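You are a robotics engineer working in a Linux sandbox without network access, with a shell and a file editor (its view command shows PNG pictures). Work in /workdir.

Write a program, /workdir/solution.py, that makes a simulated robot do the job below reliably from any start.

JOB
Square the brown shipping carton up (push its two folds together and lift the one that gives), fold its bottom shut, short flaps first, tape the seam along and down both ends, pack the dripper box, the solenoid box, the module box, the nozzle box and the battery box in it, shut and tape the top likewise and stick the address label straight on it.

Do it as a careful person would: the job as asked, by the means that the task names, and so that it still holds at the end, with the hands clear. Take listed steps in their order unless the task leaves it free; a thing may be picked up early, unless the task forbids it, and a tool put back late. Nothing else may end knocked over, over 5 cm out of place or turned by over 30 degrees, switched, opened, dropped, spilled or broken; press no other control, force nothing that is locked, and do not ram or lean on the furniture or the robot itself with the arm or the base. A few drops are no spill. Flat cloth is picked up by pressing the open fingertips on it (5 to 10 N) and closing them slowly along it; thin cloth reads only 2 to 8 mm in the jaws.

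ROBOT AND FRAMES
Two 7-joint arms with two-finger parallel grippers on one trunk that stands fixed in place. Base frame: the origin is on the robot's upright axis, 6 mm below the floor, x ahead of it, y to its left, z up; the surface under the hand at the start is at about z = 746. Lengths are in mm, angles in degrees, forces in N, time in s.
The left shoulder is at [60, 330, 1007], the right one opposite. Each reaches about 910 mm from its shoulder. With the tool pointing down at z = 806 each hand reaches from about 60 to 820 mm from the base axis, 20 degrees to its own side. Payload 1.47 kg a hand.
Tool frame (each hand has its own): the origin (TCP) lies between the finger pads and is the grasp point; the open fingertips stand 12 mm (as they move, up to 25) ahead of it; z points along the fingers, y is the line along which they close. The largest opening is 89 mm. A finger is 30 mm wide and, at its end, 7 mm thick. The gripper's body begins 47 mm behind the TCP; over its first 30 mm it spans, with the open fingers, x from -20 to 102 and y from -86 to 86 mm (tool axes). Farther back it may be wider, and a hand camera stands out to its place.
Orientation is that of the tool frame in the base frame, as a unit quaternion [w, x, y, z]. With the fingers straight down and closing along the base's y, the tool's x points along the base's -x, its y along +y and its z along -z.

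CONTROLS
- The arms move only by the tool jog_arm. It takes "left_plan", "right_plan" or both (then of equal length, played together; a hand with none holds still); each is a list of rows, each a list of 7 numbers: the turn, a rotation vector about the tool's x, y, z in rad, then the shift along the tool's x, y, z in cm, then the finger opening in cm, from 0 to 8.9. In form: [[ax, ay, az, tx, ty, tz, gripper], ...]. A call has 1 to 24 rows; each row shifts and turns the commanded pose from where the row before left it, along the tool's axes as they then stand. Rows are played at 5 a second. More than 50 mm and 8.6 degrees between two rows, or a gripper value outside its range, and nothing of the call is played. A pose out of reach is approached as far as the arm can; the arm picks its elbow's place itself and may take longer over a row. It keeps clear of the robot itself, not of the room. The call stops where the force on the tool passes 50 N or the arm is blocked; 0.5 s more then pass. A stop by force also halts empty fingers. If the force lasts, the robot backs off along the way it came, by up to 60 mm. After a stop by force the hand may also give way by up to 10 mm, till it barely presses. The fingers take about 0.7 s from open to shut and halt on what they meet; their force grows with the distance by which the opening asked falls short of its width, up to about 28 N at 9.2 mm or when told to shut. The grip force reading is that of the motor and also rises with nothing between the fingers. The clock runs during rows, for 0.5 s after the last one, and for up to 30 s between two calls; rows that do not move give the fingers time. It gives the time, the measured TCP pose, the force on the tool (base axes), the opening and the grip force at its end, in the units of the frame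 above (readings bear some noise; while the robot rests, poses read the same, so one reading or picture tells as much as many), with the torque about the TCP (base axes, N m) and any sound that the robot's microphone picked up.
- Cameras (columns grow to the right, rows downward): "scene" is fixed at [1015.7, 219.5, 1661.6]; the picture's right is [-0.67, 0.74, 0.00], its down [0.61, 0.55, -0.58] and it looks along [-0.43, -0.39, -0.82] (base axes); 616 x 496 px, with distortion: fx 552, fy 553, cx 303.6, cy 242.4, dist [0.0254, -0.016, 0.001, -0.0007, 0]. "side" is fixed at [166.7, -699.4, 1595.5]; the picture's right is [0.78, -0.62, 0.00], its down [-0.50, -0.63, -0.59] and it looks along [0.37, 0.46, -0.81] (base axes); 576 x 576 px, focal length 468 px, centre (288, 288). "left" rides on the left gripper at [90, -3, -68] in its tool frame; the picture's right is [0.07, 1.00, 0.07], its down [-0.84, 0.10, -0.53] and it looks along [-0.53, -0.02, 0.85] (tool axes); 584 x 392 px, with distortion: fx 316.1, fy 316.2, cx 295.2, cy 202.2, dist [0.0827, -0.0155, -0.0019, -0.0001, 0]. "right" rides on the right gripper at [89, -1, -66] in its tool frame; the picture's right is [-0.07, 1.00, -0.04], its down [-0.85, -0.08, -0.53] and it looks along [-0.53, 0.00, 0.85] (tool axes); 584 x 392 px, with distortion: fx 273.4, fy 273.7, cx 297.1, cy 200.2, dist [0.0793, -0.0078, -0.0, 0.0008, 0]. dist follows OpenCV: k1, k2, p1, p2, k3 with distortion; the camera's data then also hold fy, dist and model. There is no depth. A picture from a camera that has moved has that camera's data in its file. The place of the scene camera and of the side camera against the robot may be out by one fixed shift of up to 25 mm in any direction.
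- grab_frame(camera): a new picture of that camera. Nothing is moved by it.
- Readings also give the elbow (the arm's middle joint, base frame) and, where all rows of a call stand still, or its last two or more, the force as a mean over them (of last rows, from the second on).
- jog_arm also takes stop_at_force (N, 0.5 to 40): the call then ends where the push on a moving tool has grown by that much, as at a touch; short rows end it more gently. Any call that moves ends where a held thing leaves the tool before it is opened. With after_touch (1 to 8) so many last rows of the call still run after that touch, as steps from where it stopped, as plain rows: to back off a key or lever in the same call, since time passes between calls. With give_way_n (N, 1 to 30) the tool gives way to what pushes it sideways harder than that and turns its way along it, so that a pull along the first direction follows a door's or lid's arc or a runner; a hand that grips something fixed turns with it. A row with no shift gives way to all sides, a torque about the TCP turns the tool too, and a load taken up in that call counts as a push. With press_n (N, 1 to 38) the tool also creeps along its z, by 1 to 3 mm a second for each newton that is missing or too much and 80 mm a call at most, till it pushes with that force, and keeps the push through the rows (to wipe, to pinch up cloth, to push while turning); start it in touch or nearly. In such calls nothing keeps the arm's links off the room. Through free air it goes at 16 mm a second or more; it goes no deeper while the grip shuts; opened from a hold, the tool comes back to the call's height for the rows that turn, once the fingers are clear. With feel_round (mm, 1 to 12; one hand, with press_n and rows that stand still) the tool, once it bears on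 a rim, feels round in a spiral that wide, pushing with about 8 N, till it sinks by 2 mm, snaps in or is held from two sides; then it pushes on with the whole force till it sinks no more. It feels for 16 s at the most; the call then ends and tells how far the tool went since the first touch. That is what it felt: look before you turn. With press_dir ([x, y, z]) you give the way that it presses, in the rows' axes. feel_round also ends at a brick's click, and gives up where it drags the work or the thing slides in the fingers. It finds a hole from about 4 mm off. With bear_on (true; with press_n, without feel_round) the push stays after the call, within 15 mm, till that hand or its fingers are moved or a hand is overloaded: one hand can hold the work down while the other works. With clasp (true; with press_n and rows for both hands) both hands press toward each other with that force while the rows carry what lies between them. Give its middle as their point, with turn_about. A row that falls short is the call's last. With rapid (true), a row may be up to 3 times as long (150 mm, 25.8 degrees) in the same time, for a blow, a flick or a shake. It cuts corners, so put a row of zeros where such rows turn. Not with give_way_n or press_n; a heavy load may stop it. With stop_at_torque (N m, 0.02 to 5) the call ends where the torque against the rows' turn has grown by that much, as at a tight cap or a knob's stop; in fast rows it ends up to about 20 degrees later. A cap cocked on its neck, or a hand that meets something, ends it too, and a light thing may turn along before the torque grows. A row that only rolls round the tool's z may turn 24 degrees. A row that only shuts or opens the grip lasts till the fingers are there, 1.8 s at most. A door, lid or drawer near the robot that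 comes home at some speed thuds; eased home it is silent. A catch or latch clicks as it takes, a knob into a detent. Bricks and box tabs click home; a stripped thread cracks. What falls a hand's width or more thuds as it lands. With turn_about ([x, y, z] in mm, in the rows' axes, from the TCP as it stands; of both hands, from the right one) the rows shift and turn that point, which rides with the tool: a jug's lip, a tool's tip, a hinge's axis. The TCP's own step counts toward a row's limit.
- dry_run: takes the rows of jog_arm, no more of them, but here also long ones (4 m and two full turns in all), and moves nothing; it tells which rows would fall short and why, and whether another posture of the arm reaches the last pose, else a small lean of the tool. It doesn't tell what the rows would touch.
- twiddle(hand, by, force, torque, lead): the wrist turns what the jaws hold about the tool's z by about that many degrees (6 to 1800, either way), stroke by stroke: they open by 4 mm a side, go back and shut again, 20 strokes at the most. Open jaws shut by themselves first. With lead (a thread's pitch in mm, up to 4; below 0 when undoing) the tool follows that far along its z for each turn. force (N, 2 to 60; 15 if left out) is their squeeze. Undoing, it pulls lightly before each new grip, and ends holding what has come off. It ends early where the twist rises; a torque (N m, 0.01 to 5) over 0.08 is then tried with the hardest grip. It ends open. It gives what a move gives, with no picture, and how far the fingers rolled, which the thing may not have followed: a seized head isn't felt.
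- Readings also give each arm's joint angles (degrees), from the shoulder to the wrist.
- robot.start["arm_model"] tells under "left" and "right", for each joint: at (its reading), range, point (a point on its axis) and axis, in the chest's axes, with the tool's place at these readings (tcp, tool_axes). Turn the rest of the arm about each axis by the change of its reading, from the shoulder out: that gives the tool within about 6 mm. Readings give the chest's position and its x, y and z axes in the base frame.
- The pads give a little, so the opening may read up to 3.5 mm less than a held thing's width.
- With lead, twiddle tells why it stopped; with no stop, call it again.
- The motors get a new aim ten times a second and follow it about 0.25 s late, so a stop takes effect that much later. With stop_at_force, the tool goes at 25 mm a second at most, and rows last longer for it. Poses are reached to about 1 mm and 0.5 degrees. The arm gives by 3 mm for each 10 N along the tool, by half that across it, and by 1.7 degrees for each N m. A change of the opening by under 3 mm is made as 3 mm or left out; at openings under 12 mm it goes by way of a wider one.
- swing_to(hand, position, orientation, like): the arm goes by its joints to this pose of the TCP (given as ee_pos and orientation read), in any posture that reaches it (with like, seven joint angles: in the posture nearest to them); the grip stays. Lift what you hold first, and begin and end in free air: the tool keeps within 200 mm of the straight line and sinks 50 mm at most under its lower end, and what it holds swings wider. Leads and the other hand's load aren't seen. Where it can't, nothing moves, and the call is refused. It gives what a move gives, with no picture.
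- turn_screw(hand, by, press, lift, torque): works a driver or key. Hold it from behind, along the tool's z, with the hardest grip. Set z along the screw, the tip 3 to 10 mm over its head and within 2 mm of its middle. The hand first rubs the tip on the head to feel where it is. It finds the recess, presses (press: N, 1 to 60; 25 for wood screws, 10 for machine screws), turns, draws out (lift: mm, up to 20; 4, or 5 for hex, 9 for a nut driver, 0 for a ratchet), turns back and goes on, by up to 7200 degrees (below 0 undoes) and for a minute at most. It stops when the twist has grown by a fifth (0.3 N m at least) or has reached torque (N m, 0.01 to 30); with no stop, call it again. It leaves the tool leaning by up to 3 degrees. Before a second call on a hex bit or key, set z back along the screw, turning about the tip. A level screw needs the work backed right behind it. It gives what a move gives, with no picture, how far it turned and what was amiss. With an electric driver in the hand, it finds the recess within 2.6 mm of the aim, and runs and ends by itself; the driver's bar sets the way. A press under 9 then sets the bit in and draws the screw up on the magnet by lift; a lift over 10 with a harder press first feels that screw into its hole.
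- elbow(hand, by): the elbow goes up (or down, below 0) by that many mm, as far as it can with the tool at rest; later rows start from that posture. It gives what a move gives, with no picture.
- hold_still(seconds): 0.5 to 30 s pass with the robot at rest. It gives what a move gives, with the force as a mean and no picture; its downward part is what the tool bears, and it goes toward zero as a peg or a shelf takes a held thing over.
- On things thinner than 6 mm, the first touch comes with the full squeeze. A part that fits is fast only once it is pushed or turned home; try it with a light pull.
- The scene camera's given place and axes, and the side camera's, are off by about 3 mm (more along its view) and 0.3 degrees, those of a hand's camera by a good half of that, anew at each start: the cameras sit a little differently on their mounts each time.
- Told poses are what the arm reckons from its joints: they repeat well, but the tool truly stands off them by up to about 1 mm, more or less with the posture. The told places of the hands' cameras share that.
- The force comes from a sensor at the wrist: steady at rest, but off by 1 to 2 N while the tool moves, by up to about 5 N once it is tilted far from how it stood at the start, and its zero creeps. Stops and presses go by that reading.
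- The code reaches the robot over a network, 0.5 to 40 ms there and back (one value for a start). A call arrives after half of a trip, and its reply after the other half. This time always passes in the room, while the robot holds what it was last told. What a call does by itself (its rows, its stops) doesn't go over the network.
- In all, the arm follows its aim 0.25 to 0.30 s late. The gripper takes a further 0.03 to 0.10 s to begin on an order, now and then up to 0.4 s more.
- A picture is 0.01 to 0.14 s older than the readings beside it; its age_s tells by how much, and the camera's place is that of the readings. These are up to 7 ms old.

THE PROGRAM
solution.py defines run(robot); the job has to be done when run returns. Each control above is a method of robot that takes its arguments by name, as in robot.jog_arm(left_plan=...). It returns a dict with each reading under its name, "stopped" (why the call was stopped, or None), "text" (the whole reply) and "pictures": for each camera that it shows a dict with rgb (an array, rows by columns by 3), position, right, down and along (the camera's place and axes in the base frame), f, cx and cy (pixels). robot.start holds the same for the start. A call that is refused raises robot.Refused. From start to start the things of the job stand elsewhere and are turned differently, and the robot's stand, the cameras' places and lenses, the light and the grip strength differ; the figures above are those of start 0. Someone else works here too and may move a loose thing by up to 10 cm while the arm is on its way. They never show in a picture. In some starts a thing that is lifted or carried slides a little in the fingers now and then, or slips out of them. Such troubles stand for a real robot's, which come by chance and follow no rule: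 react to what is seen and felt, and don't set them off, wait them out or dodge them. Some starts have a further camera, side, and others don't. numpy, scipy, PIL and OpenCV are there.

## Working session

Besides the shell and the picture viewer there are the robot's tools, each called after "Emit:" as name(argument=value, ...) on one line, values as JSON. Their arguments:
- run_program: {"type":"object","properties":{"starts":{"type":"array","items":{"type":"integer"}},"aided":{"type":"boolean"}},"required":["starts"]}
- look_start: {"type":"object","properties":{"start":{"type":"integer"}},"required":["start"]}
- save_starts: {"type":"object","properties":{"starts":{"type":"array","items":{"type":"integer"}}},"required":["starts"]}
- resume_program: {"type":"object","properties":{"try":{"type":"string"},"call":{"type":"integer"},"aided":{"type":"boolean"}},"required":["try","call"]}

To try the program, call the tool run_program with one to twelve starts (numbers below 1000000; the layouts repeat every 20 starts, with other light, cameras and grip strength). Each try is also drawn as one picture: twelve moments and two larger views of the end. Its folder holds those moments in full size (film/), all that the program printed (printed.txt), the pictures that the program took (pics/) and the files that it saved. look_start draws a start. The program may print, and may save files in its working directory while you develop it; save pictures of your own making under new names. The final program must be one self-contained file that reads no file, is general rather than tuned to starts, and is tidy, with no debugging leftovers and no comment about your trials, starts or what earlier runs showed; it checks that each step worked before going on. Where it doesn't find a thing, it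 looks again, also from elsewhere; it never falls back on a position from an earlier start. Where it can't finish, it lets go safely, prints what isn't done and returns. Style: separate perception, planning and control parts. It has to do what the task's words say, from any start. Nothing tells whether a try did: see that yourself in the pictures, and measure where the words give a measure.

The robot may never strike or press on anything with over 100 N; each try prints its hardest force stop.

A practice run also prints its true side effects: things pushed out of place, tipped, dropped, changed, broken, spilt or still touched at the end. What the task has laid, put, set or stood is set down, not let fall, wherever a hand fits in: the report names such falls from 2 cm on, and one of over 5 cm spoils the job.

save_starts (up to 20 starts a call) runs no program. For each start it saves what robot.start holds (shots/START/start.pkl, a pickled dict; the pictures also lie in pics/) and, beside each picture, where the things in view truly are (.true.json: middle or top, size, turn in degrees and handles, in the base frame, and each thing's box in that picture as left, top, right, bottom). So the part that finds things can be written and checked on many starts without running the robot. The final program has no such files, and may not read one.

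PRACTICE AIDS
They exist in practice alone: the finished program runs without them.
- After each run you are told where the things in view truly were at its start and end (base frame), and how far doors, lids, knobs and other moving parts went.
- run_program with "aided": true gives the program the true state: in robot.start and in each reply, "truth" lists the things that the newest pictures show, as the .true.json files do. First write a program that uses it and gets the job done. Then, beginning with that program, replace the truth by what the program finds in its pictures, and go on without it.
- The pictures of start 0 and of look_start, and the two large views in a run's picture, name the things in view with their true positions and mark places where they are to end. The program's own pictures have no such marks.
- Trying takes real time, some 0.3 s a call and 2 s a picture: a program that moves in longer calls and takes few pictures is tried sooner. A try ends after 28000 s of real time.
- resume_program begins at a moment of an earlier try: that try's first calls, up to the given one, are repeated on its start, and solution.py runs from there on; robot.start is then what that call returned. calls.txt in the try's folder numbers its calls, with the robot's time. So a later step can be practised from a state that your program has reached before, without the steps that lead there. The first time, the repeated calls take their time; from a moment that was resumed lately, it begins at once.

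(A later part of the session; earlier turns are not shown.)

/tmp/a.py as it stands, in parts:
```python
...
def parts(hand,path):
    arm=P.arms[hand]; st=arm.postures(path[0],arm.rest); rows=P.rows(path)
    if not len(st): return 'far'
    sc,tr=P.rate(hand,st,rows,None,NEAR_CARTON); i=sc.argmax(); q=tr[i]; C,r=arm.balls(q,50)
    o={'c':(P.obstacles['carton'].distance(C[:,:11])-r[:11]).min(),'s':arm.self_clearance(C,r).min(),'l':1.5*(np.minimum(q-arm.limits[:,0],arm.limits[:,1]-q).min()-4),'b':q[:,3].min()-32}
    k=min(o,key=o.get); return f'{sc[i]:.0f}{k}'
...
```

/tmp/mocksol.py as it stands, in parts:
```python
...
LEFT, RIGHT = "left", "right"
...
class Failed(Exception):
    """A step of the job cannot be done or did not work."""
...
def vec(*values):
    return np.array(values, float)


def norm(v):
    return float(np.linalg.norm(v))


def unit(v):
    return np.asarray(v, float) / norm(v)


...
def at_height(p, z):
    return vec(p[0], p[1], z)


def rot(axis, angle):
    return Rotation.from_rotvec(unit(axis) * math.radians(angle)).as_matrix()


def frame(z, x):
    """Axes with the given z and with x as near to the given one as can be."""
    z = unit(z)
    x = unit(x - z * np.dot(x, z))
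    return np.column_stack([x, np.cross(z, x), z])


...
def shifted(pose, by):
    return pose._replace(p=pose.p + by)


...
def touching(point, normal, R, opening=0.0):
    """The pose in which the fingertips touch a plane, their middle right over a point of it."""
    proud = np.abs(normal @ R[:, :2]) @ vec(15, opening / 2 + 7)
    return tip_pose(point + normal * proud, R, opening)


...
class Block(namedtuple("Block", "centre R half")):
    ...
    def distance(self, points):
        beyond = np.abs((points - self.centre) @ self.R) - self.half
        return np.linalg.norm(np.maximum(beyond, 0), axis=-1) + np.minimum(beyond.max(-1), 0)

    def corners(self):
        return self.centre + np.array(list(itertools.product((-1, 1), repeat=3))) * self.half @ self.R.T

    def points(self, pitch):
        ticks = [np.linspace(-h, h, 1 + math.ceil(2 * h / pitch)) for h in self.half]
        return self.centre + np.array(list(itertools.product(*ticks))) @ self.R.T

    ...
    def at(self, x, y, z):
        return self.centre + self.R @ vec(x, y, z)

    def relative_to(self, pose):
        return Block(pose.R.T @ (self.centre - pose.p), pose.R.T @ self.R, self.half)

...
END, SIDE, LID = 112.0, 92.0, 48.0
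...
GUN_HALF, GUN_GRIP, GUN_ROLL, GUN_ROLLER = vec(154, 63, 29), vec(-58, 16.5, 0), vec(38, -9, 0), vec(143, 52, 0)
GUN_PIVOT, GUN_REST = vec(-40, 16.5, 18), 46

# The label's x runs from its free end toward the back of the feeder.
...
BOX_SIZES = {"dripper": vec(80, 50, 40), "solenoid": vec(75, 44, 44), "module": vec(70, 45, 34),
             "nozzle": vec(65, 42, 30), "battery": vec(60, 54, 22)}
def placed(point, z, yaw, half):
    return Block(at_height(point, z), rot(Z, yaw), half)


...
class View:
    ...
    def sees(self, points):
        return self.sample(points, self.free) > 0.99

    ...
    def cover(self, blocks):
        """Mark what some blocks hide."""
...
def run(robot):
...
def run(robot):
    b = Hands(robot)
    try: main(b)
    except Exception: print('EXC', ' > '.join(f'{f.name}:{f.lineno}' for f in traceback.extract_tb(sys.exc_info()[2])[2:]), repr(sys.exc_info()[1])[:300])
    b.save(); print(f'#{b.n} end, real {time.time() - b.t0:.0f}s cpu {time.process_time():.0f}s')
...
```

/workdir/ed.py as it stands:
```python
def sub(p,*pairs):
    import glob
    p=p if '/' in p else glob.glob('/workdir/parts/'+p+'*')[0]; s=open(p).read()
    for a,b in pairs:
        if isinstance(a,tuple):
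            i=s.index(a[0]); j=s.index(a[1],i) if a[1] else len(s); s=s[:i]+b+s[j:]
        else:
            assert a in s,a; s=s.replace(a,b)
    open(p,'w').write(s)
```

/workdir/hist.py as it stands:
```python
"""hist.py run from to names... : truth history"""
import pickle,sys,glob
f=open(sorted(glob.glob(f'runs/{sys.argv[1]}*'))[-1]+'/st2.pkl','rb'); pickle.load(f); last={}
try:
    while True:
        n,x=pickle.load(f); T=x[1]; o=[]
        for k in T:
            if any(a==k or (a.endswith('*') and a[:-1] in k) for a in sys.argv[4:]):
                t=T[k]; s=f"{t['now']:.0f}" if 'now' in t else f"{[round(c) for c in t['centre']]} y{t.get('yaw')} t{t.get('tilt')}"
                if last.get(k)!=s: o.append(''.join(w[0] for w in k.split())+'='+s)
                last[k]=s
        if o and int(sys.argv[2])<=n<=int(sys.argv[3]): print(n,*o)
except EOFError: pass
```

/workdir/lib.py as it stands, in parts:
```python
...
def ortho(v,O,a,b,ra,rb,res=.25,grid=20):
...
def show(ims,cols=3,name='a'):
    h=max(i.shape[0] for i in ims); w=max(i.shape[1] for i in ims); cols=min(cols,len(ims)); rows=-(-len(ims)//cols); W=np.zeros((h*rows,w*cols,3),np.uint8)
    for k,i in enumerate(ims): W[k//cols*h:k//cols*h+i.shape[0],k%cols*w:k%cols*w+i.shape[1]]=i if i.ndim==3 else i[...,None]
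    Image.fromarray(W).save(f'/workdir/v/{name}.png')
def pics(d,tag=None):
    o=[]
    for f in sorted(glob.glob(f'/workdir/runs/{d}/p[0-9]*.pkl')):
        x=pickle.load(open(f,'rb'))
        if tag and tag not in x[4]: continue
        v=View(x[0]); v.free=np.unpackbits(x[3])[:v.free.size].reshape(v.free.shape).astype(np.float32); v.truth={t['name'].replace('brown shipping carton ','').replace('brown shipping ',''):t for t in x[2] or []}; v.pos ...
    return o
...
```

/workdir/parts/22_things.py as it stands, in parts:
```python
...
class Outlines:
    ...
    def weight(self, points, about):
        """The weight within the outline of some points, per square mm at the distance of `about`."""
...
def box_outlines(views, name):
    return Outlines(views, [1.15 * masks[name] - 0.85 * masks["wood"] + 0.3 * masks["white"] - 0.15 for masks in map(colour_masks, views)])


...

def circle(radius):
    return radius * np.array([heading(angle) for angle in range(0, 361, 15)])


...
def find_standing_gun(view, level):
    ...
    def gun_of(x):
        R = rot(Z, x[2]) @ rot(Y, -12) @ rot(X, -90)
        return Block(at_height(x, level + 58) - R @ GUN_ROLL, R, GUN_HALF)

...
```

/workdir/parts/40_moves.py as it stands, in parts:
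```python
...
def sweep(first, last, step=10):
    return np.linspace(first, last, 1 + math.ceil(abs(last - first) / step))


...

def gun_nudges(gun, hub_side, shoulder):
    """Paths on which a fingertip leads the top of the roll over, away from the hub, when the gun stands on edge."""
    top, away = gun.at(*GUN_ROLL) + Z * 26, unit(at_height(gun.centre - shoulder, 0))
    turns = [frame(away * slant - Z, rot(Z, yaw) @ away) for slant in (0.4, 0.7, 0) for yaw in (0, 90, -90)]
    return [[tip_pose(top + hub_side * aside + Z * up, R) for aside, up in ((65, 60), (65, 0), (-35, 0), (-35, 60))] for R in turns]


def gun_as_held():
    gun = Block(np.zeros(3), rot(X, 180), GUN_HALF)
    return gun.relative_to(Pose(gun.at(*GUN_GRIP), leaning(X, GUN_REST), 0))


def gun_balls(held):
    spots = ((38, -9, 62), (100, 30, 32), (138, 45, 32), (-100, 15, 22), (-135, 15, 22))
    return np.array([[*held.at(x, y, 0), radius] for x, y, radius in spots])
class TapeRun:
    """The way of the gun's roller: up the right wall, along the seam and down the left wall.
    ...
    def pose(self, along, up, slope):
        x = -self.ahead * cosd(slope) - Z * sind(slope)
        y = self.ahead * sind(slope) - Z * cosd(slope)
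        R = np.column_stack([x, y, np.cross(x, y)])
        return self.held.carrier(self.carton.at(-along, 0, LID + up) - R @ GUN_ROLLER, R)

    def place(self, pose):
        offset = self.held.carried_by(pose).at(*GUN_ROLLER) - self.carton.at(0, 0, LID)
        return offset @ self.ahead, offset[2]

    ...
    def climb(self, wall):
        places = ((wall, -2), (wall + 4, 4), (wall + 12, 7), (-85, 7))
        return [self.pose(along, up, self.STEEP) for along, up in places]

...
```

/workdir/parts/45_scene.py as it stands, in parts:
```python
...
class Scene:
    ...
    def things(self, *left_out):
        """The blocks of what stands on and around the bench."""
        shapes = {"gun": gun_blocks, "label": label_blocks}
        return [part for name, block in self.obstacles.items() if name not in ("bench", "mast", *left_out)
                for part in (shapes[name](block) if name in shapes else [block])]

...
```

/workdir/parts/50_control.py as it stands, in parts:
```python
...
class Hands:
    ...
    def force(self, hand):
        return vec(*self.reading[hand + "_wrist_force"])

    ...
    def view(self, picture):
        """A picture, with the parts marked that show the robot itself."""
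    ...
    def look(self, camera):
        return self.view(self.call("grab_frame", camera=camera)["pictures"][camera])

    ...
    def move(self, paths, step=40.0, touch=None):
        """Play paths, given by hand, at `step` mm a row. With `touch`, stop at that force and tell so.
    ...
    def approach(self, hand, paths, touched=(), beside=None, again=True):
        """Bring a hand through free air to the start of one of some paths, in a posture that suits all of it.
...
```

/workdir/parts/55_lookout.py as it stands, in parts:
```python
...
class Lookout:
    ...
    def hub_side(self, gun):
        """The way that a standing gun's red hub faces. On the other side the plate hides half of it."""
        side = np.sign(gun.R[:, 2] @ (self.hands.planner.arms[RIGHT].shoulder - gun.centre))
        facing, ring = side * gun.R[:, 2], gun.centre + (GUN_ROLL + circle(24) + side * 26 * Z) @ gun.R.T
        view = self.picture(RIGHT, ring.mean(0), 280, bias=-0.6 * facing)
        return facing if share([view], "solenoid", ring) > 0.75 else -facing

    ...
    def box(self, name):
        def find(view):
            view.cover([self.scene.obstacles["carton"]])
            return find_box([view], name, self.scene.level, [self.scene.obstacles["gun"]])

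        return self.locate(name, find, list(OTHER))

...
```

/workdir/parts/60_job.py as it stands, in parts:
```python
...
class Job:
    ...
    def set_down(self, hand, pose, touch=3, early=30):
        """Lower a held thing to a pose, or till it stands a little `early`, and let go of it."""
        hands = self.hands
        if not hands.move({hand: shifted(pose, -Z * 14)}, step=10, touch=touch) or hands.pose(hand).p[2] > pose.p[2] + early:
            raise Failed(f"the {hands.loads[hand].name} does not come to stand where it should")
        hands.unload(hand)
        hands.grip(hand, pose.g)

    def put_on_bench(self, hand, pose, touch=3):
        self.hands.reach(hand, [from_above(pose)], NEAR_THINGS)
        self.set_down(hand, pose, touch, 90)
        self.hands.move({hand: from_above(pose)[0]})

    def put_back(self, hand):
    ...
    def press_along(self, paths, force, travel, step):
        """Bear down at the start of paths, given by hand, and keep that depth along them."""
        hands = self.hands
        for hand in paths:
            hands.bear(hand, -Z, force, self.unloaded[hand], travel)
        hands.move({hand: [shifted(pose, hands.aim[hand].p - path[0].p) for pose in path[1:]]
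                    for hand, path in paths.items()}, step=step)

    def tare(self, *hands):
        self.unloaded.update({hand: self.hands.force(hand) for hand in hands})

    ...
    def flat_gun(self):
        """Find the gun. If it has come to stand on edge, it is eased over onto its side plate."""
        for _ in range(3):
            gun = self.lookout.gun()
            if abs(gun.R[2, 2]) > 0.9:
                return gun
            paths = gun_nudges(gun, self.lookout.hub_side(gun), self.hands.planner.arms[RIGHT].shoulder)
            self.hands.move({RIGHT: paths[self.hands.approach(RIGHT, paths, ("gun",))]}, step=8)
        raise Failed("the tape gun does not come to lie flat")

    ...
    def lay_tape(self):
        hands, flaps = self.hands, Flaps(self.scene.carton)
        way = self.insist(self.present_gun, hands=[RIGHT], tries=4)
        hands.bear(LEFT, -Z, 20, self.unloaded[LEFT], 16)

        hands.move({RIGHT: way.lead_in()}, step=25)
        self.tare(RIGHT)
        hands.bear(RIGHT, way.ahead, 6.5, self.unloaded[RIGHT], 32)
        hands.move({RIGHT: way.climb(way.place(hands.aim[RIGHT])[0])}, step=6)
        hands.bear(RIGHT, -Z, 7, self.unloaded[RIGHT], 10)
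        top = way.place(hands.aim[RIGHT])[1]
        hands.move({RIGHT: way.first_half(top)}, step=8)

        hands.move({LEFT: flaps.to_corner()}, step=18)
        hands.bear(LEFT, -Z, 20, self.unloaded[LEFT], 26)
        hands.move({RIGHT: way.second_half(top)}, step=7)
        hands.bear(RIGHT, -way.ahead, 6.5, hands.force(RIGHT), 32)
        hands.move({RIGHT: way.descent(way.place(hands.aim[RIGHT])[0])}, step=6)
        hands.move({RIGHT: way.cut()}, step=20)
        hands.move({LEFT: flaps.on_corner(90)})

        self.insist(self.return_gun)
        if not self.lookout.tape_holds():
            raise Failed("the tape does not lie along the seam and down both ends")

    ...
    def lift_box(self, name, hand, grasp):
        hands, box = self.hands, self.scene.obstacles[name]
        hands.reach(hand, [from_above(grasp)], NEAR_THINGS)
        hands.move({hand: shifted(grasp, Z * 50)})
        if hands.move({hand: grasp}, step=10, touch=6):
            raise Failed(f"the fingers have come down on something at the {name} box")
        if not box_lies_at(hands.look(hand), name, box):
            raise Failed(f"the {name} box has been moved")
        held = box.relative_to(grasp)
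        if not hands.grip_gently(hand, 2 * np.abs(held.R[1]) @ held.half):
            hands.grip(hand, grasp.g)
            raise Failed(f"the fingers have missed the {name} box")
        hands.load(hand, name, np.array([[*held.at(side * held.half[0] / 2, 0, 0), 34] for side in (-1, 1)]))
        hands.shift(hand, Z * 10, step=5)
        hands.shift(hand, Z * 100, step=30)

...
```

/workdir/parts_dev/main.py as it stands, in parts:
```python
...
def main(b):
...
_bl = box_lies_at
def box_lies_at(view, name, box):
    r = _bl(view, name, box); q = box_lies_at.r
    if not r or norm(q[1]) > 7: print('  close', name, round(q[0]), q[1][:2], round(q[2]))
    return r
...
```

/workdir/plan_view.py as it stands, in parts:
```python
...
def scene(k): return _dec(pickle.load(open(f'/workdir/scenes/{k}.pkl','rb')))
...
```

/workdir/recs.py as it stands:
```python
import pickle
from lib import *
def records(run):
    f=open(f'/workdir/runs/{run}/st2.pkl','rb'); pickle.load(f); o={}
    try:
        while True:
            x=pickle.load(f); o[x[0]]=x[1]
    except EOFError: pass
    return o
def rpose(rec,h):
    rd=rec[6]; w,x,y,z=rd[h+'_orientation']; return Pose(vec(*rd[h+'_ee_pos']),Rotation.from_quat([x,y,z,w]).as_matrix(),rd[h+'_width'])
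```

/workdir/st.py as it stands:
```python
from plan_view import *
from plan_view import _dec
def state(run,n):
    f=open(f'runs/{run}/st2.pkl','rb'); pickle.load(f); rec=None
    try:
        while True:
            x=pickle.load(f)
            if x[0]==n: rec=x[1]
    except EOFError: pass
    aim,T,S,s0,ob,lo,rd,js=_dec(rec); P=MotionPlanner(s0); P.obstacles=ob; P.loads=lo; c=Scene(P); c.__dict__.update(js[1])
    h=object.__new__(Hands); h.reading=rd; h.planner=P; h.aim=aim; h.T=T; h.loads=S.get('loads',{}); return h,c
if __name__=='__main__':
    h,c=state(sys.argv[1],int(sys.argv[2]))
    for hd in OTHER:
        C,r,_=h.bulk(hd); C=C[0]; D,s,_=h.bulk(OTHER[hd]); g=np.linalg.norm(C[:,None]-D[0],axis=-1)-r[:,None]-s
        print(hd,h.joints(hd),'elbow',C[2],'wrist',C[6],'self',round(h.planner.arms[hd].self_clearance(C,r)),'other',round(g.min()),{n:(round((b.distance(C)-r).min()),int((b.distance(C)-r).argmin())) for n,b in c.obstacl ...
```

View /workdir/v/a.png

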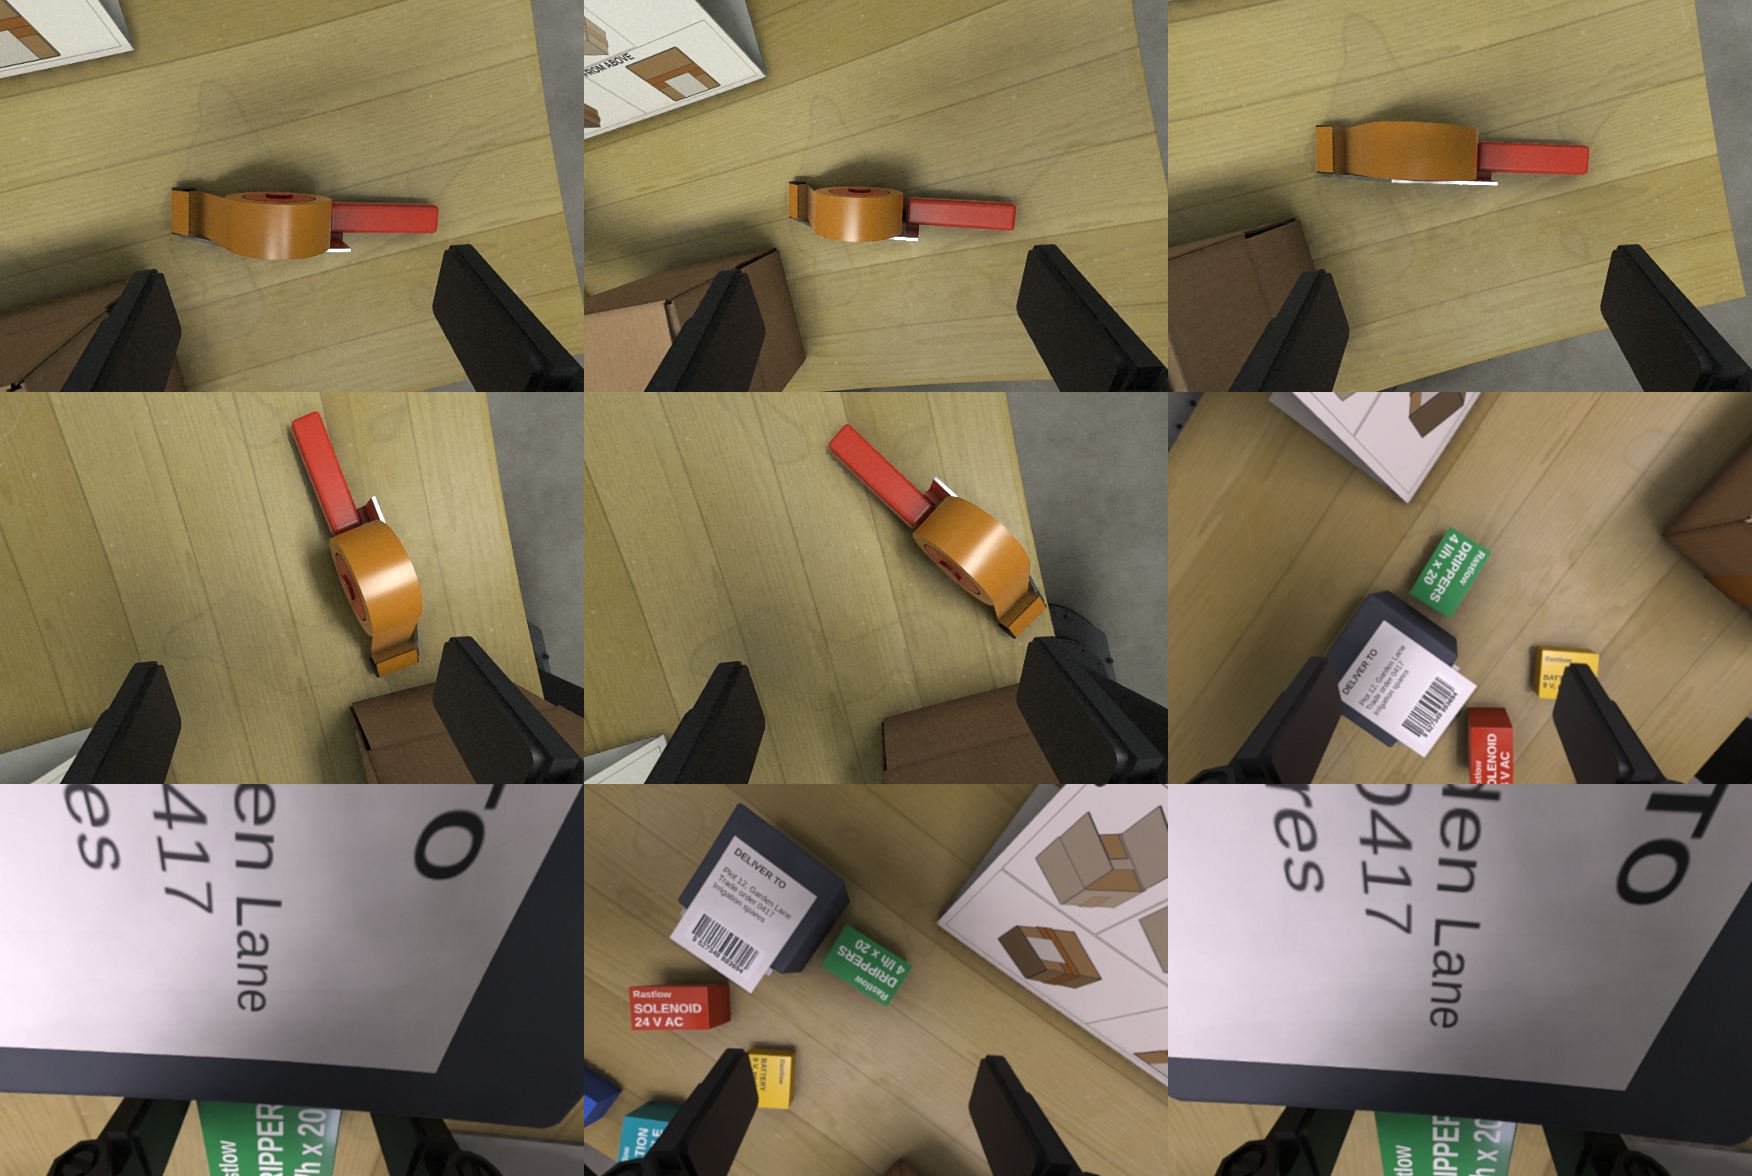

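```bash
cd /workdir && python3 - <<'E'
from ed import sub
sub('40',(('def gun_nudges(','def gun_as_held'),'''def gun_nudges(gun, hub_side, shoulder):
    """Paths on which a fingertip bears on top of the roll of a gun that stands on edge, and leads it over."""
    foot, axis = gun.at(*GUN_ROLL) - hub_side * 27 - Z * GUN_AXLE, np.cross(hub_side, Z)
    away = unit(at_height(gun.centre - shoulder, 0))

    def path(R):
        arc = [touching(foot + rot(axis, angle) @ (hub_side * 17 + Z * (GUN_AXLE + 55)), rot(axis, angle) @ Z, R)
               for angle in sweep(0, 38)]
        return [shifted(arc[0], Z * 60), *arc, shifted(arc[-1], Z * 60)]

    return [path(frame(away * slant - Z, rot(Z, yaw) @ away)) for slant in (0.4, 0.7, 0) for yaw in (0, 90, -90)]


'''))
sub('10',('GUN_PIVOT, GUN_REST = vec(-40, 16.5, 18), 46','GUN_PIVOT, GUN_REST = vec(-40, 16.5, 18), 46\nGUN_AXLE = 58       # height of the roll\'s axle when the gun stands on edge'))
sub('22',('level + 58) - R @ GUN_ROLL','level + GUN_AXLE) - R @ GUN_ROLL'),
(('def box_lies_at(','def circle('),'''def box_lies_at(view, name, box, others):
    """Whether a picture from between the fingers shows a box where it was seen before, as far as other things let it be seen."""
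    sight = np.linspace(view.position, box.points(20), 20)
    view.cover(block for block in others if block.distance(sight).min() < 0)
    outlines, start = box_outlines([view], name), vec(*box.centre[:2], box.yaw)
    score, best = climb(lambda x: outlines.weight(placed(x, box.centre[2], x[2], box.half).corners(), box.centre) - 3 * norm(x - start),
                        [start], vec(6, 6, 8))
    box_lies_at.r = score, (at_height(best, 0) - at_height(start, 0)) @ box.R, best[2] - start[2]
    return view.sees(box.points(10)).mean() < 0.15 or score > 0 and norm((best - start)[:2]) < 10


'''))
sub('60',('box_lies_at(hands.look(hand), name, box)','box_lies_at(hands.look(hand), name, box, self.scene.things(name))'),
(('        for _ in range(3):\n            gun = self.lookout.gun()','        raise Failed("the tape gun does not come to lie flat")'),
'''        hands = self.hands
        for _ in range(3):
            gun = self.lookout.gun()
            if abs(gun.R[2, 2]) > 0.9:
                return gun
            paths = gun_nudges(gun, self.lookout.hub_side(gun), hands.planner.arms[RIGHT].shoulder)
            path = paths[hands.approach(RIGHT, paths, ("gun",))][1:]
            self.tare(RIGHT)
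            hands.move({RIGHT: shifted(path[0], Z * 5)}, step=10)
            self.press_along({RIGHT: path}, 6, 18, 6)
'''))
sub('parts_dev/main.py',('def box_lies_at(view, name, box):\n    r = _bl(view, name, box)','def box_lies_at(view, name, box, others):\n    r = _bl(view, name, box, others)'))
E
grep -n "box_lies_at" mock.py mk *.py | sort -u | head; cat > t_close.py <<'E'
from st import *
import sys
for d in sorted(x.split('/')[-1] for g in sys.argv[1:] for x in glob.glob('runs/'+g)):
    o=[]
    for v in pics(d,'lift_box'):
        n=int(v.file.split('/p')[-1][:4]); h,c=state(d,n); hand=v.file.split('_')[-1][:-4]
        name=min((k for k in BOX_SIZES if k in c.obstacles),key=lambda k:norm(c.obstacles[k].centre-h.pose(hand).p)); b=c.obstacles[name]
        r=box_lies_at(v,name,b,c.things(name)); q=box_lies_at.r; t=h.T[name+' box']['centre']
        o.append(f"{'' if r else 'NO#%d:'%n}{q[0]:.0f}/{norm(q[1]):.0f}/{v.sees(b.points(10)).mean():.1f}/t{norm((t-b.centre)[:2]):.0f}")
    print(d,*o)
E
python3 t_close.py '057*' '061*' '062*' '064*'
```

```text
solution.py:2303:        if not box_lies_at(hands.look(hand), name, box):
solution.py:2565:_bl = box_lies_at
solution.py:2566:def box_lies_at(view, name, box):
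solution.py:2567:    r = _bl(view, name, box); q = box_lies_at.r
solution.py:436:def box_lies_at(view, name, box):
solution.py:440:    box_lies_at.r = score, (at_height(best, 0) - at_height(start, 0)) @ box.R, best[2] - start[2]
057_start54 3650/3/1.0/t2 2952/1/1.0/t1 2585/1/1.0/t2 2317/2/1.0/t2 2230/2/1.0/t2 1902/2/1.0/t2
057_start55 3845/3/0.9/t2 3701/3/0.9/t2 3015/3/1.0/t3 3050/1/1.0/t2 2837/1/1.0/t3 980/5/0.6/t3
057_start56 3018/3/1.0/t3
057_start57 2742/4/1.0/t3 3973/4/1.0/t3 2942/5/1.0/t3 3383/1/1.0/t3 2976/4/1.0/t4 NO#323:-459/154/1.0/t84 1224/1/1.0/t2
061_start40 3812/0/1.0/t1 2891/1/1.0/t2 2437/2/1.0/t1 837/1/0.5/t1 783/2/1.0/t1
061_start41 3983/2/1.0/t2 3464/0/1.0/t1
061_start58
061_start59 4194/2/1.0/t1 3066/2/1.0/t2 2836/1/1.0/t2 2300/1/1.0/t2 NO#309:105/29/1.0/t14 3034/1/1.0/t2
062_start44 4073/1/1.0/t1 3835/2/1.0/t3 2907/3/1.0/t2 2637/1/1.0/t2 3480/2/1.0/t2
062_start47 4257/2/0.9/t0 3747/3/0.9/t1 3153/2/0.8/t1 2428/3/0.8/t2 3501/1/1.0/t2
062_start49 3125/0/0.8/t1 3503/1/1.0/t2 NO#266:1032/93/1.0/t94 2793/1/0.9/t2 2745/3/1.0/t2 2300/2/1.0/t3
062_start63
064_start63 81/6/0.0/t4 18/0/0.0/t3 8/2/0.0/t3 34/1/0.0/t3 14/1/0.0/t3
```

```bash
cd /workdir; ./b "" 062_start63 131 062_start49 331
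```

```text
(no output)
```

Emit:
resume_program(try="062_start63", call=131, aided=true)

```text
start 63: the program ran to its end; ended at 986 s after 456 calls; force stops 0; side effects: none; picture: runs/065_start63/film.png
truly, at the start (base frame, mm): brown shipping carton middle [497.0, -46.0, 741.0], turned -62.0 degrees; dripper box middle [673.0, 161.0, 761.0], turned 104.0 degrees; brown shipping carton inside top [462.0, -64.0, 833.0], turned -62.0 degrees; solenoid box middle [487.0, 274.0, 763.0], turned -43.0 degrees; module box middle [341.0, 185.0, 758.0], turned 37.0 degrees; nozzle box middle [314.0, 289.0, 755.0], turned -80.0 degrees; battery box middle [490.0, 144.0, 751.0], turned -137.0 degrees; address label middle [620.0, 275.0, 814.0], turned -79.0 degrees; brown shipping carton left bottom flap middle [410.0, -69.0, 748.0], turned to 0.0 degrees (shut 90.0, open 0.0); brown shipping carton front bottom flap middle [416.0, -88.0, 741.0], turned to 0.0 degrees (shut 90.0, open 0.0); brown shipping carton left wall middle [488.0, -28.0, 748.0], turned to 2.0 degrees (shut 90.0, open 0.0); label feeder middle [645.0, 280.0, 777.0], turned -79.0 degrees; brown shipping carton back bottom flap middle [499.0, -248.0, 751.0], turned to 0.0 degrees (shut 90.0, open 0.0); brown shipping carton left top flap middle [565.0, 12.0, 748.0], turned to 0.0 degrees (shut 90.0, open 0.0); brown shipping carton front top flap middle [578.0, -4.0, 741.0], turned to 0.0 degrees (shut 90.0, open 0.0); brown shipping carton back wall middle [580.0, -206.0, 751.0], turned to 178.0 degrees (shut 90.0, open 0.0)
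truly, at the end (base frame, mm): brown shipping carton middle [544.0, -162.0, 787.0], turned -85.0 degrees; dripper box middle [503.0, -104.0, 768.0], turned -86.0 degrees; solenoid box middle [412.0, -114.0, 770.0], turned 95.0 degrees; module box middle [507.0, -231.0, 765.0], turned 96.0 degrees; nozzle box middle [433.0, -229.0, 763.0], turned -85.0 degrees; battery box middle [436.0, -229.0, 791.0], turned -85.0 degrees; address label middle [410.0, -175.0, 834.0], turned -176.0 degrees; brown shipping carton back top flap middle [407.0, -173.0, 832.0], turned to 90.2 degrees (shut 90.0, open 0.0); brown shipping carton left top flap middle [447.0, -103.0, 828.0], turned to 89.9 degrees (shut 90.0, open 0.0); brown shipping carton front top flap middle [499.0, -166.0, 832.0], turned to 90.2 degrees (shut 90.0, open 0.0); brown shipping carton right top flap middle [458.0, -235.0, 828.0], turned to 89.9 degrees (shut 90.0, open 0.0); brown shipping carton left wall middle [443.0, -58.0, 787.0], turned to 90.3 degrees (shut 90.0, open 0.0); brown shipping carton back wall middle [361.0, -176.0, 787.0], turned to 89.7 degrees (shut 90.0, open 0.0); brown shipping carton left bottom flap middle [447.0, -103.0, 745.0], turned to 89.7 degrees (shut 90.0, open 0.0); brown shipping carton back bottom flap middle [407.0, -173.0, 741.0], turned to 90.0 degrees (shut 90.0, open 0.0); brown shipping carton right wall middle [462.0, -281.0, 787.0], turned to 90.3 degrees (shut 90.0, open 0.0)
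truly, parts that move: brown shipping carton left bottom flap turns from 90 (shut) to 0 (open) degrees: 0 at the start, 0 to 90 on the way, 89.7 at the end; brown shipping carton front bottom flap turns from 90 (shut) to 0 (open) degrees: 0 at the start, 0 to 90.3 on the way, 90 at the end; brown shipping carton left wall turns from 90 (shut) to 0 (open) degrees: 2 at the start, 2 to 90.5 on the way, 90.3 at the end; brown shipping carton back bottom flap turns from 90 (shut) to 0 (open) degrees: 0 at the start, 0 to 90.3 on the way, 90 at the end; brown shipping carton left top flap turns from 90 (shut) to 0 (open) degrees: 0 at the start, 0 to 98.5 on the way, 89.9 at the end; brown shipping carton front top flap turns from 90 (shut) to 0 (open) degrees: 0 at the start, -0.2 to 90.3 on the way, 90.2 at the end; brown shipping carton back wall turns from 90 (shut) to 0 (open) degrees: 178 at the start, 89.5 to 178 on the way, 89.7 at the end; brown shipping carton right bottom flap turns from 90 (shut) to 0 (open) degrees: 89.7 at the start, 89.7 to 90 on the way, 89.7 at the end
#208 {'heard': 'snap'}
#228 tape; #241 {'stopped': 'stopped in row 18 (right hand): the held thing left the tool; the commanded pose is now the measured one'}
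#259 turn; #280 drip; #307 sole; #330 modu; #346 {'stopped': 'stopped in row 2 (right hand): the held thing left the tool; the commanded pose is now the measured one'}
trying again: the fingers have missed the nozzle box
#350 {'right hand out of reach, approached as far as the arm can': 'row 12 (row 12: the arm is stretched; short by 20.0 mm and 0.0 degrees)'}
#378 nozz; #399 batt; #442 fold;   gun [-1.7  0.5 10.9]
trying again: the tape gun has slid in the fingers
#502 {'heard': 'snap, rip'}
#507 {'heard': 'snap'}
#525 tape; #585 stic; #587 end, real 1056s cpu 20s
```

```bash
cd /workdir; python3 hist.py 065_start63 132 160 'red*'; W=130 ./tr 065_63 339 356; python3 hist.py 065_start63 331 378 'nozzle*'; W=130 ./tr 065_63 498 508
```

```text
147 rtg=[711, -471, 785] y63.0 t90
#339 t591 swing lift_box.reach | r [518.8 106.3 917.5] F[-0.1 -0.4 -0.1] w59.2 
#340 t592 swing lift_box.reach | r [419.8 218.3 887.4] F[-0.4 -0.2 -0.3] w59.2 
#341 t593 swing lift_box.reach | r [309.8 306.9 881.8] F[ 0. -0.4 -0.4] w59.2 
#342 t594 lift_box.reach | r [311.1 306.4 881.7] F[-0.1 -0.4 -0.4] w68.0 
#343 t595 lift_box.move | r [311.2 306.5 822.4] F[-0.2 -0.3 0.1] w68.0 
#344 t598 lift_box.move | r [311.1 306.1 772.7] F[ 0.1 -0.4 0.1] w68.0 
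#345 pic right
#346 t600 lift_box.grip_gently | r [310.8 306.1 772.6] F[-0.2 -0.4 0. ] w45.1 {'stopped': 'stopped in row 2 (right hand): the held
#347 t601 lift_box.grip_gently | l [ 380.3 330.2 1336.7] F[-0.3 0. -0.3] w88.8 | r [310.7 305.9 770.3] F[-0.1 -0.5 -0.6] w53.5 
#348 t602 lift_box.grip | r [310.9 306.4 771.6] F[ 0. -0.2 -0.1] w67.6 
#349 t603 clear_hands.withdraw | l [ 380.1 330.1 1337.9] F[-0.4 0. 0. ] w88.8 
#350 t606 clear_hands.withdraw | r [309.5 305.8 988.4] F[-0.1 -0.5 -0.5] w67.6 {'right hand out of reach, approached as far as the
#351 t607 swing picture._approach | r [339.7 303.1 984.6] F[-0.3 -0.1 -0.4] w67.6 
#352 t608 swing picture._approach | r [371.4 279.3 971.8] F[-0.1 -0.3 -0.6] w67.6 
#353 t610 swing picture._approach | r [399.5 237. 953.7] F[ 0. -0.4 -0.1] w67.6 
#354 t611 swing picture._approach | r [427.5 171.2 931.2] F[ 0.1 -0.3 0.2] w67.6 
#355 t613 swing picture._approach | r [314.2 235.6 977.9] F[ 0.2 -0.6 0.3] w67.6 
#356 t615 picture._approach | r [312.8 235.1 977.8] F[ 0.3 -0.7 0.1] w88.8 
364 nb=[316, 290, 755] y-79.0 t0
365 nb=[316, 289, 755] y-79.0 t0
366 nb=[316, 290, 764] y-79.0 t0
367 nb=[316, 290, 864] y-79.0 t0
368 nb=[426, 84, 954] y-78.0 t8
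369 nb=[417, -141, 1001] y-78.0 t16
370 nb=[434, -229, 979] y-84.0 t18
371 nb=[434, -229, 979] y-85.0 t18
372 nb=[433, -228, 769] y-85.0 t17
373 nb=[431, -228, 763] y-85.0 t0
#498 t860 lay_tape.bear | r [431.1 86.8 981.3] F[ 0.7 -0.1 -4.6] w22.1 
#499 t861 lay_tape.bear | r [431.1 83.9 980.7] F[ 0.6 1. -4. ] w22.1 
#500 t861 lay_tape.bear | r [430.9 82.1 981.9] F[ 1.1 2.8 -3.4] w22.1 
#501 t862 lay_tape.bear | r [431. 80.4 982.8] F[ 0.4 3.8 -2.9] w22.1 
#502 t863 lay_tape.bear | r [431.1 79.5 982.2] F[ 0.4 4. -3.2] w22.1 {'heard': 'snap, rip'}
#503 t864 lay_tape.bear | r [430.7 78. 983.2] F[ 0.7 4.9 -3.3] w22.1 
#504 t864 lay_tape.bear | r [430.6 77.9 983.2] F[ 0.6 5.2 -3. ] w22.1 
#505 t865 lay_tape.bear | r [430.8 77.1 983.2] F[ 0.5 5.5 -3.1] w22.1 
#506 t866 lay_tape.move | r [430.8 76.3 958. ] F[ 0.6 5. -4.2] w22.3 {'heard': 'rip'}
#507 t870 lay_tape.move | r [ 438.5 -2.9 1092.2] F[ 0.3 0. -4.1] w22.1 {'heard': 'snap'}
#508 t873 lay_tape.move | r [ 460.2 -246.8 1120. ] F[ 1.2 0.1 -4.4] w22.1 
```

View /workdir/runs/065_start63/film.png

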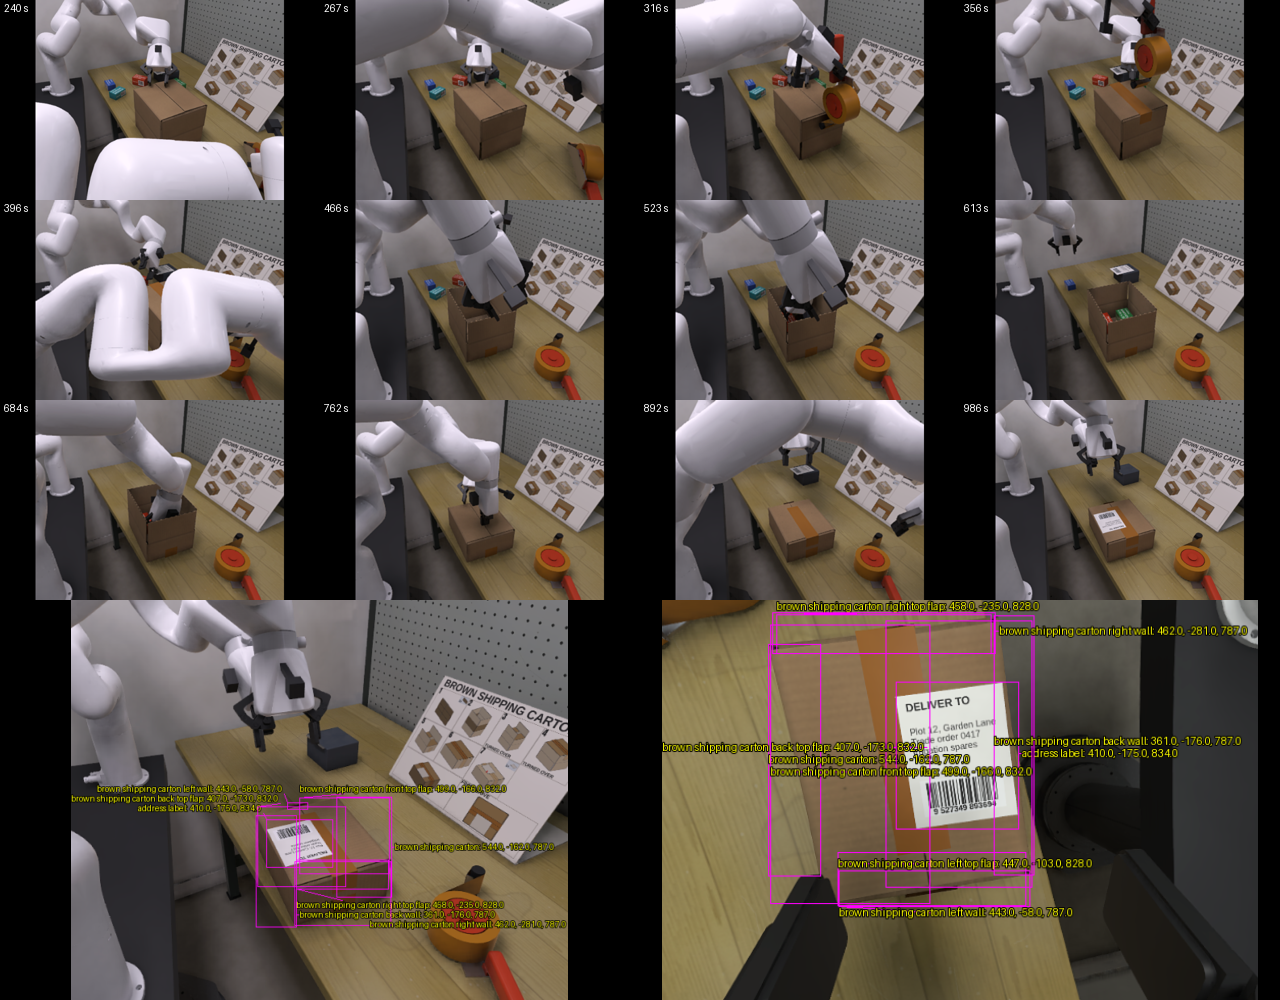

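```bash
cd /workdir && cat > tapes.py <<'E'
from st import *
import sys
o=[]
for d in sorted(x.split('/')[-1] for g in sys.argv[1:] for x in glob.glob('runs/'+g)):
    P=pics(d,'tape_holds'); groups=[]
    for v in P:
        if 'carton' in v.tag: groups.append([v])
        else: groups[-1].append(v)
    for g in groups:
        n=int(g[-1].file.split('/p')[-1][:4]); h,c=state(d,n); C=c.carton; u,nn=C.R[:,0],C.R[:,1]
        top=ortho(g[0],C.at(0,0,LID),u,-nn,(-118,118),(-55,55),.7,0); parts={-1:top[:,:1]*0,1:top[:,:1]*0}
        for v in g[1:]:
            s=-1 if 'left' in v.file else 1
            parts[s]=ortho(v,C.at(s*END,0,LID),-Z*s,-nn,(-70,6) if s<0 else (-6,70),(-55,55),.7,0)
        im=np.hstack([parts[-1],top[:,:3]*0,top,top[:,:3]*0,parts[1],top[:,:8]*0]).astype(float); im=(255*(im/im.max())**.8).astype(np.uint8); im[-3:]=0
        cv2.putText(im,f'{d} #{n}',(120,14),0,.5,(255,255,255)); o.append(im)
show(o,3)
E
python3 tapes.py '057*' '061*' '062*' '065*'
```

```text
(no output)
```

View /workdir/v/a.png

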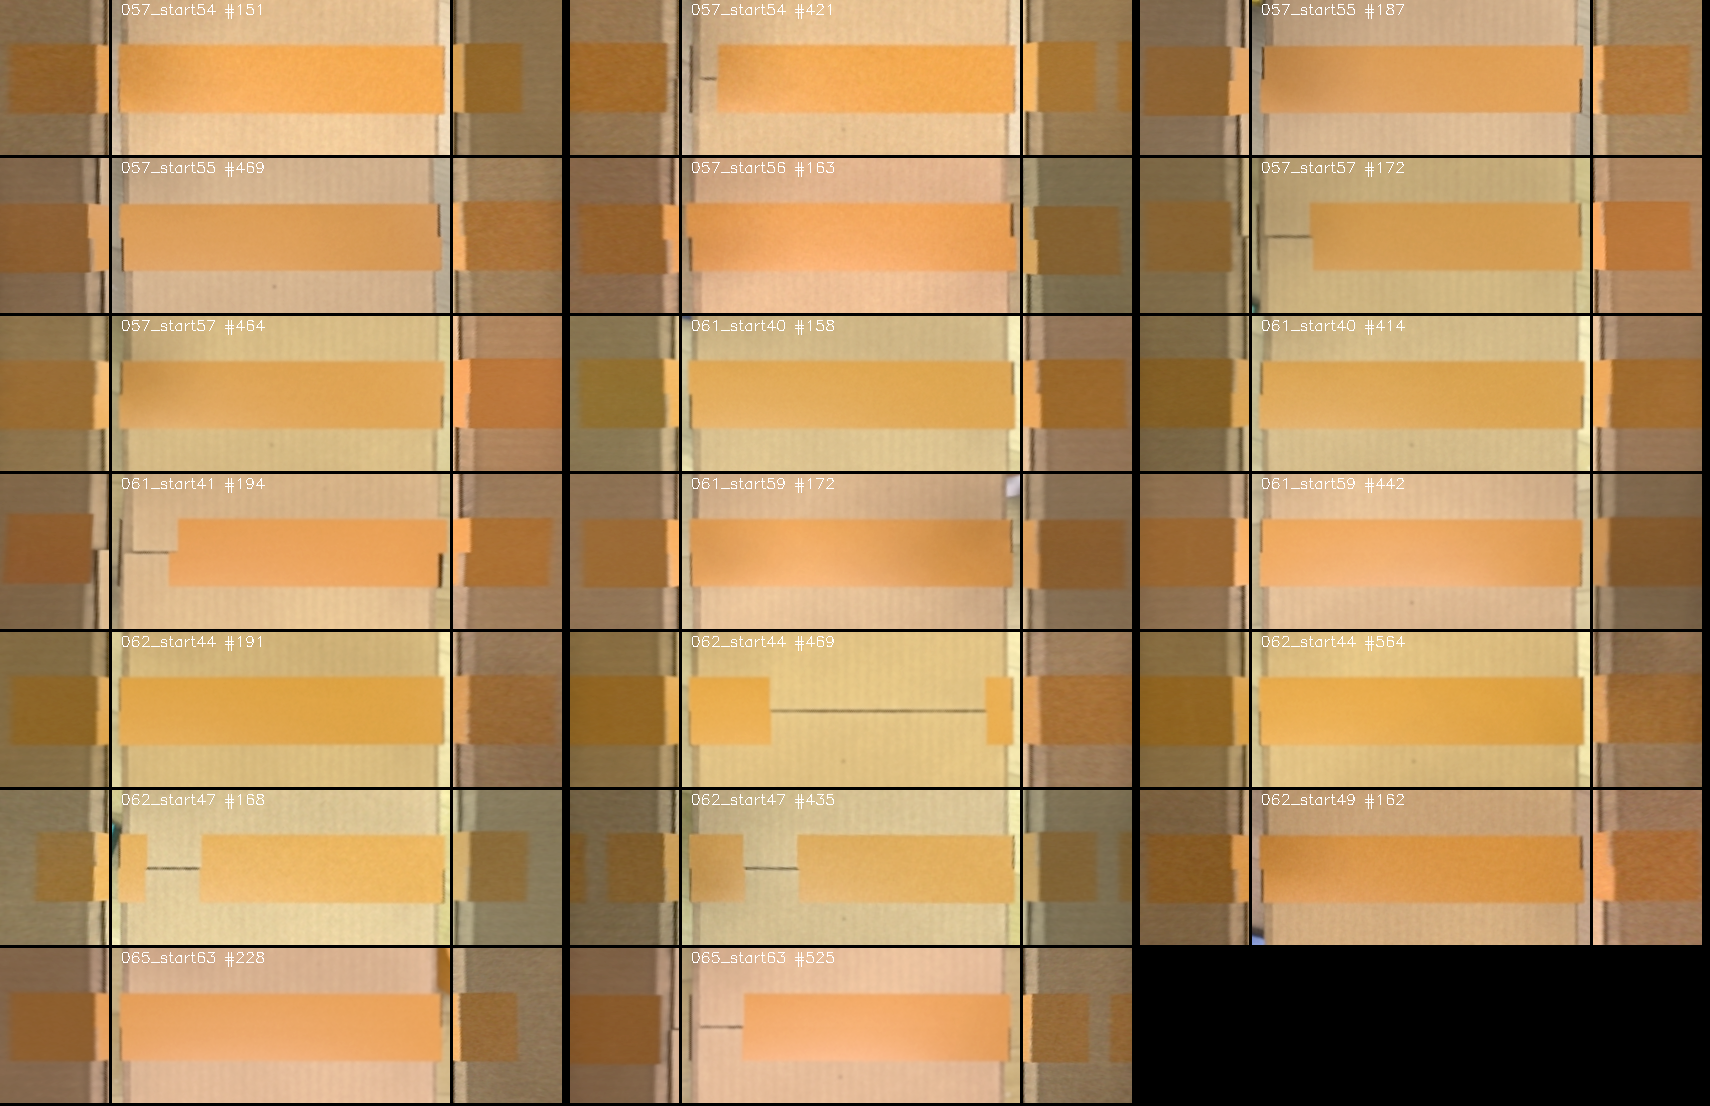

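```bash
cd /workdir; cat > tforce.py <<'E'
from st import *
from st import _dec
from recs import *
import subprocess
for d in sorted(x.split('/')[-1] for g in sys.argv[1:] for x in glob.glob('runs/'+g)):
    R=records(d); L=subprocess.run(['./tr',d.replace('start',''),'0','999'],capture_output=True,text=True).stdout.splitlines(); seq=[]
    for l in L:
        w=l.split(); n=int(w[0][1:])
        if re.search(r'(lay_tape|roll_on|roll_along)\.',l) and '| r' in l: seq.append((n,'bear' in l,l))
        elif seq and 'put_' in l:
            h,c=state(d,seq[0][0]); C=c.carton; f0=h.force(RIGHT); _,gun,grasp=h.loads[RIGHT]; way=TapeRun(C,gun.relative_to(grasp)); o=[]
            for i,(n,b,l) in enumerate(seq[1:-2],1):
                if b and seq[i+1][1]: continue
                rec=R[n]; f=vec(*rec[6]['right_wrist_force'])-f0; a,u=way.place(rpose(rec,RIGHT))
                o.append(('>' if b else f' {a:.0f},')+f"{u:.0f}:{f[2] if -20<u and abs(a)<118 else abs(f@way.ahead):.1f}")
            print(d[:3],d[9:],seq[0][0],f'lean{math.degrees(math.acos(-grasp.R[2,2])):.0f}',''.join(o)); seq=[]
E
python3 tforce.py '057*' '061*' '062*' '065*'
```

```text
057 54 106 lean44 >-41:5.2 -87,11:6.8 9,11:8.2 64,9:6.6 138,-19:0.2>-20:6.4 128,-44:5.0
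057 54 372 lean44 >-43:5.2 -87,8:5.7 8,8:6.9 66,7:4.4 135,-20:0.1>-22:5.8 124,-46:5.7
057 55 135 lean44 >-46:5.5 -87,10:8.9>10:6.8 9,10:8.8 62,9:7.6 133,-22:0.4>-23:5.6 127,-48:5.6
057 55 416 lean44 >-43:5.4 -86,11:7.8 10,11:8.1 65,9:7.6 136,-19:0.1>-21:6.1 128,-44:5.9
057 56 114 lean44 >-44:5.6 -86,9:7.1 10,9:8.0 63,8:7.8 135,-20:0.1>-20:5.9 125,-44:5.3
057 57 124 lean44 >-41:5.3 -84,12:7.0 11,12:7.4 69,10:2.7 140,-15:0.2>-17:5.6 126,-42:4.8
057 57 411 lean44 >-40:5.5 -87,11:3.5>11:6.9 9,10:7.6 65,8:7.0 137,-18:0.4>-19:6.1 127,-43:5.3
061 40 107 lean44 >-43:5.8 -87,11:7.8 9,11:9.6 62,9:8.6 135,-22:0.3>-22:5.7 127,-46:5.6
061 40 368 lean44 >-45:5.8 -87,8:6.7 8,8:7.9 62,6:6.9 133,-22:0.1>-23:5.5 126,-47:5.1
061 41 147 lean44 >-41:5.7 -85,11:7.0 11,11:7.4 68,10:3.2 139,-16:0.3>-17:5.4 127,-41:4.6
061 59 125 lean44 >-42:5.4 -86,11:6.7 10,11:7.7 66,9:6.9 137,-20:0.2>-20:5.0 126,-44:4.9
061 59 391 lean44 >-43:5.3 -87,8:3.5>8:6.7 7,7:8.5 62,6:7.5 135,-21:0.2>-21:5.8 123,-45:5.9
062 44 140 lean44 >-44:5.2 -84,11:7.5 12,11:8.6 64,9:6.8 137,-19:0.5>-20:5.9 126,-46:4.2
062 44 417 lean28 >-29:5.4 -85,22:5.3>22:7.6 9,22:7.7 71,19:5.7 146,-9:0.1>-11:6.2 136,-35:5.6
062 44 514 lean44 >-44:5.4 -86,10:7.8 10,10:8.6 64,8:7.9 136,-21:0.1>-20:6.1 126,-45:5.2
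062 47 121 lean44 >-42:5.6 -85,9:5.7 10,9:6.2 68,8:2.0 137,-17:0.6>-18:6.0 124,-42:5.3
062 47 391 lean44 >-42:5.2 -83,9:6.7 12,9:4.1 69,8:1.3 139,-16:0.4>-17:6.0 125,-41:5.5
062 49 112 lean44 >-43:5.6 -87,10:6.3 9,10:8.1 62,9:6.8 135,-20:0.3>-20:5.3 125,-44:4.4
065 63 177 lean44 >-40:5.3 -86,10:3.6>10:7.2 8,9:8.9 65,8:7.1 138,-18:0.2>-19:5.5 126,-43:5.4
065 63 478 lean44 >-42:5.2 -85,8:2.7>8:6.9 10,8:7.6 67,7:3.7 137,-16:0.0>-18:5.5 125,-43:5.0
```

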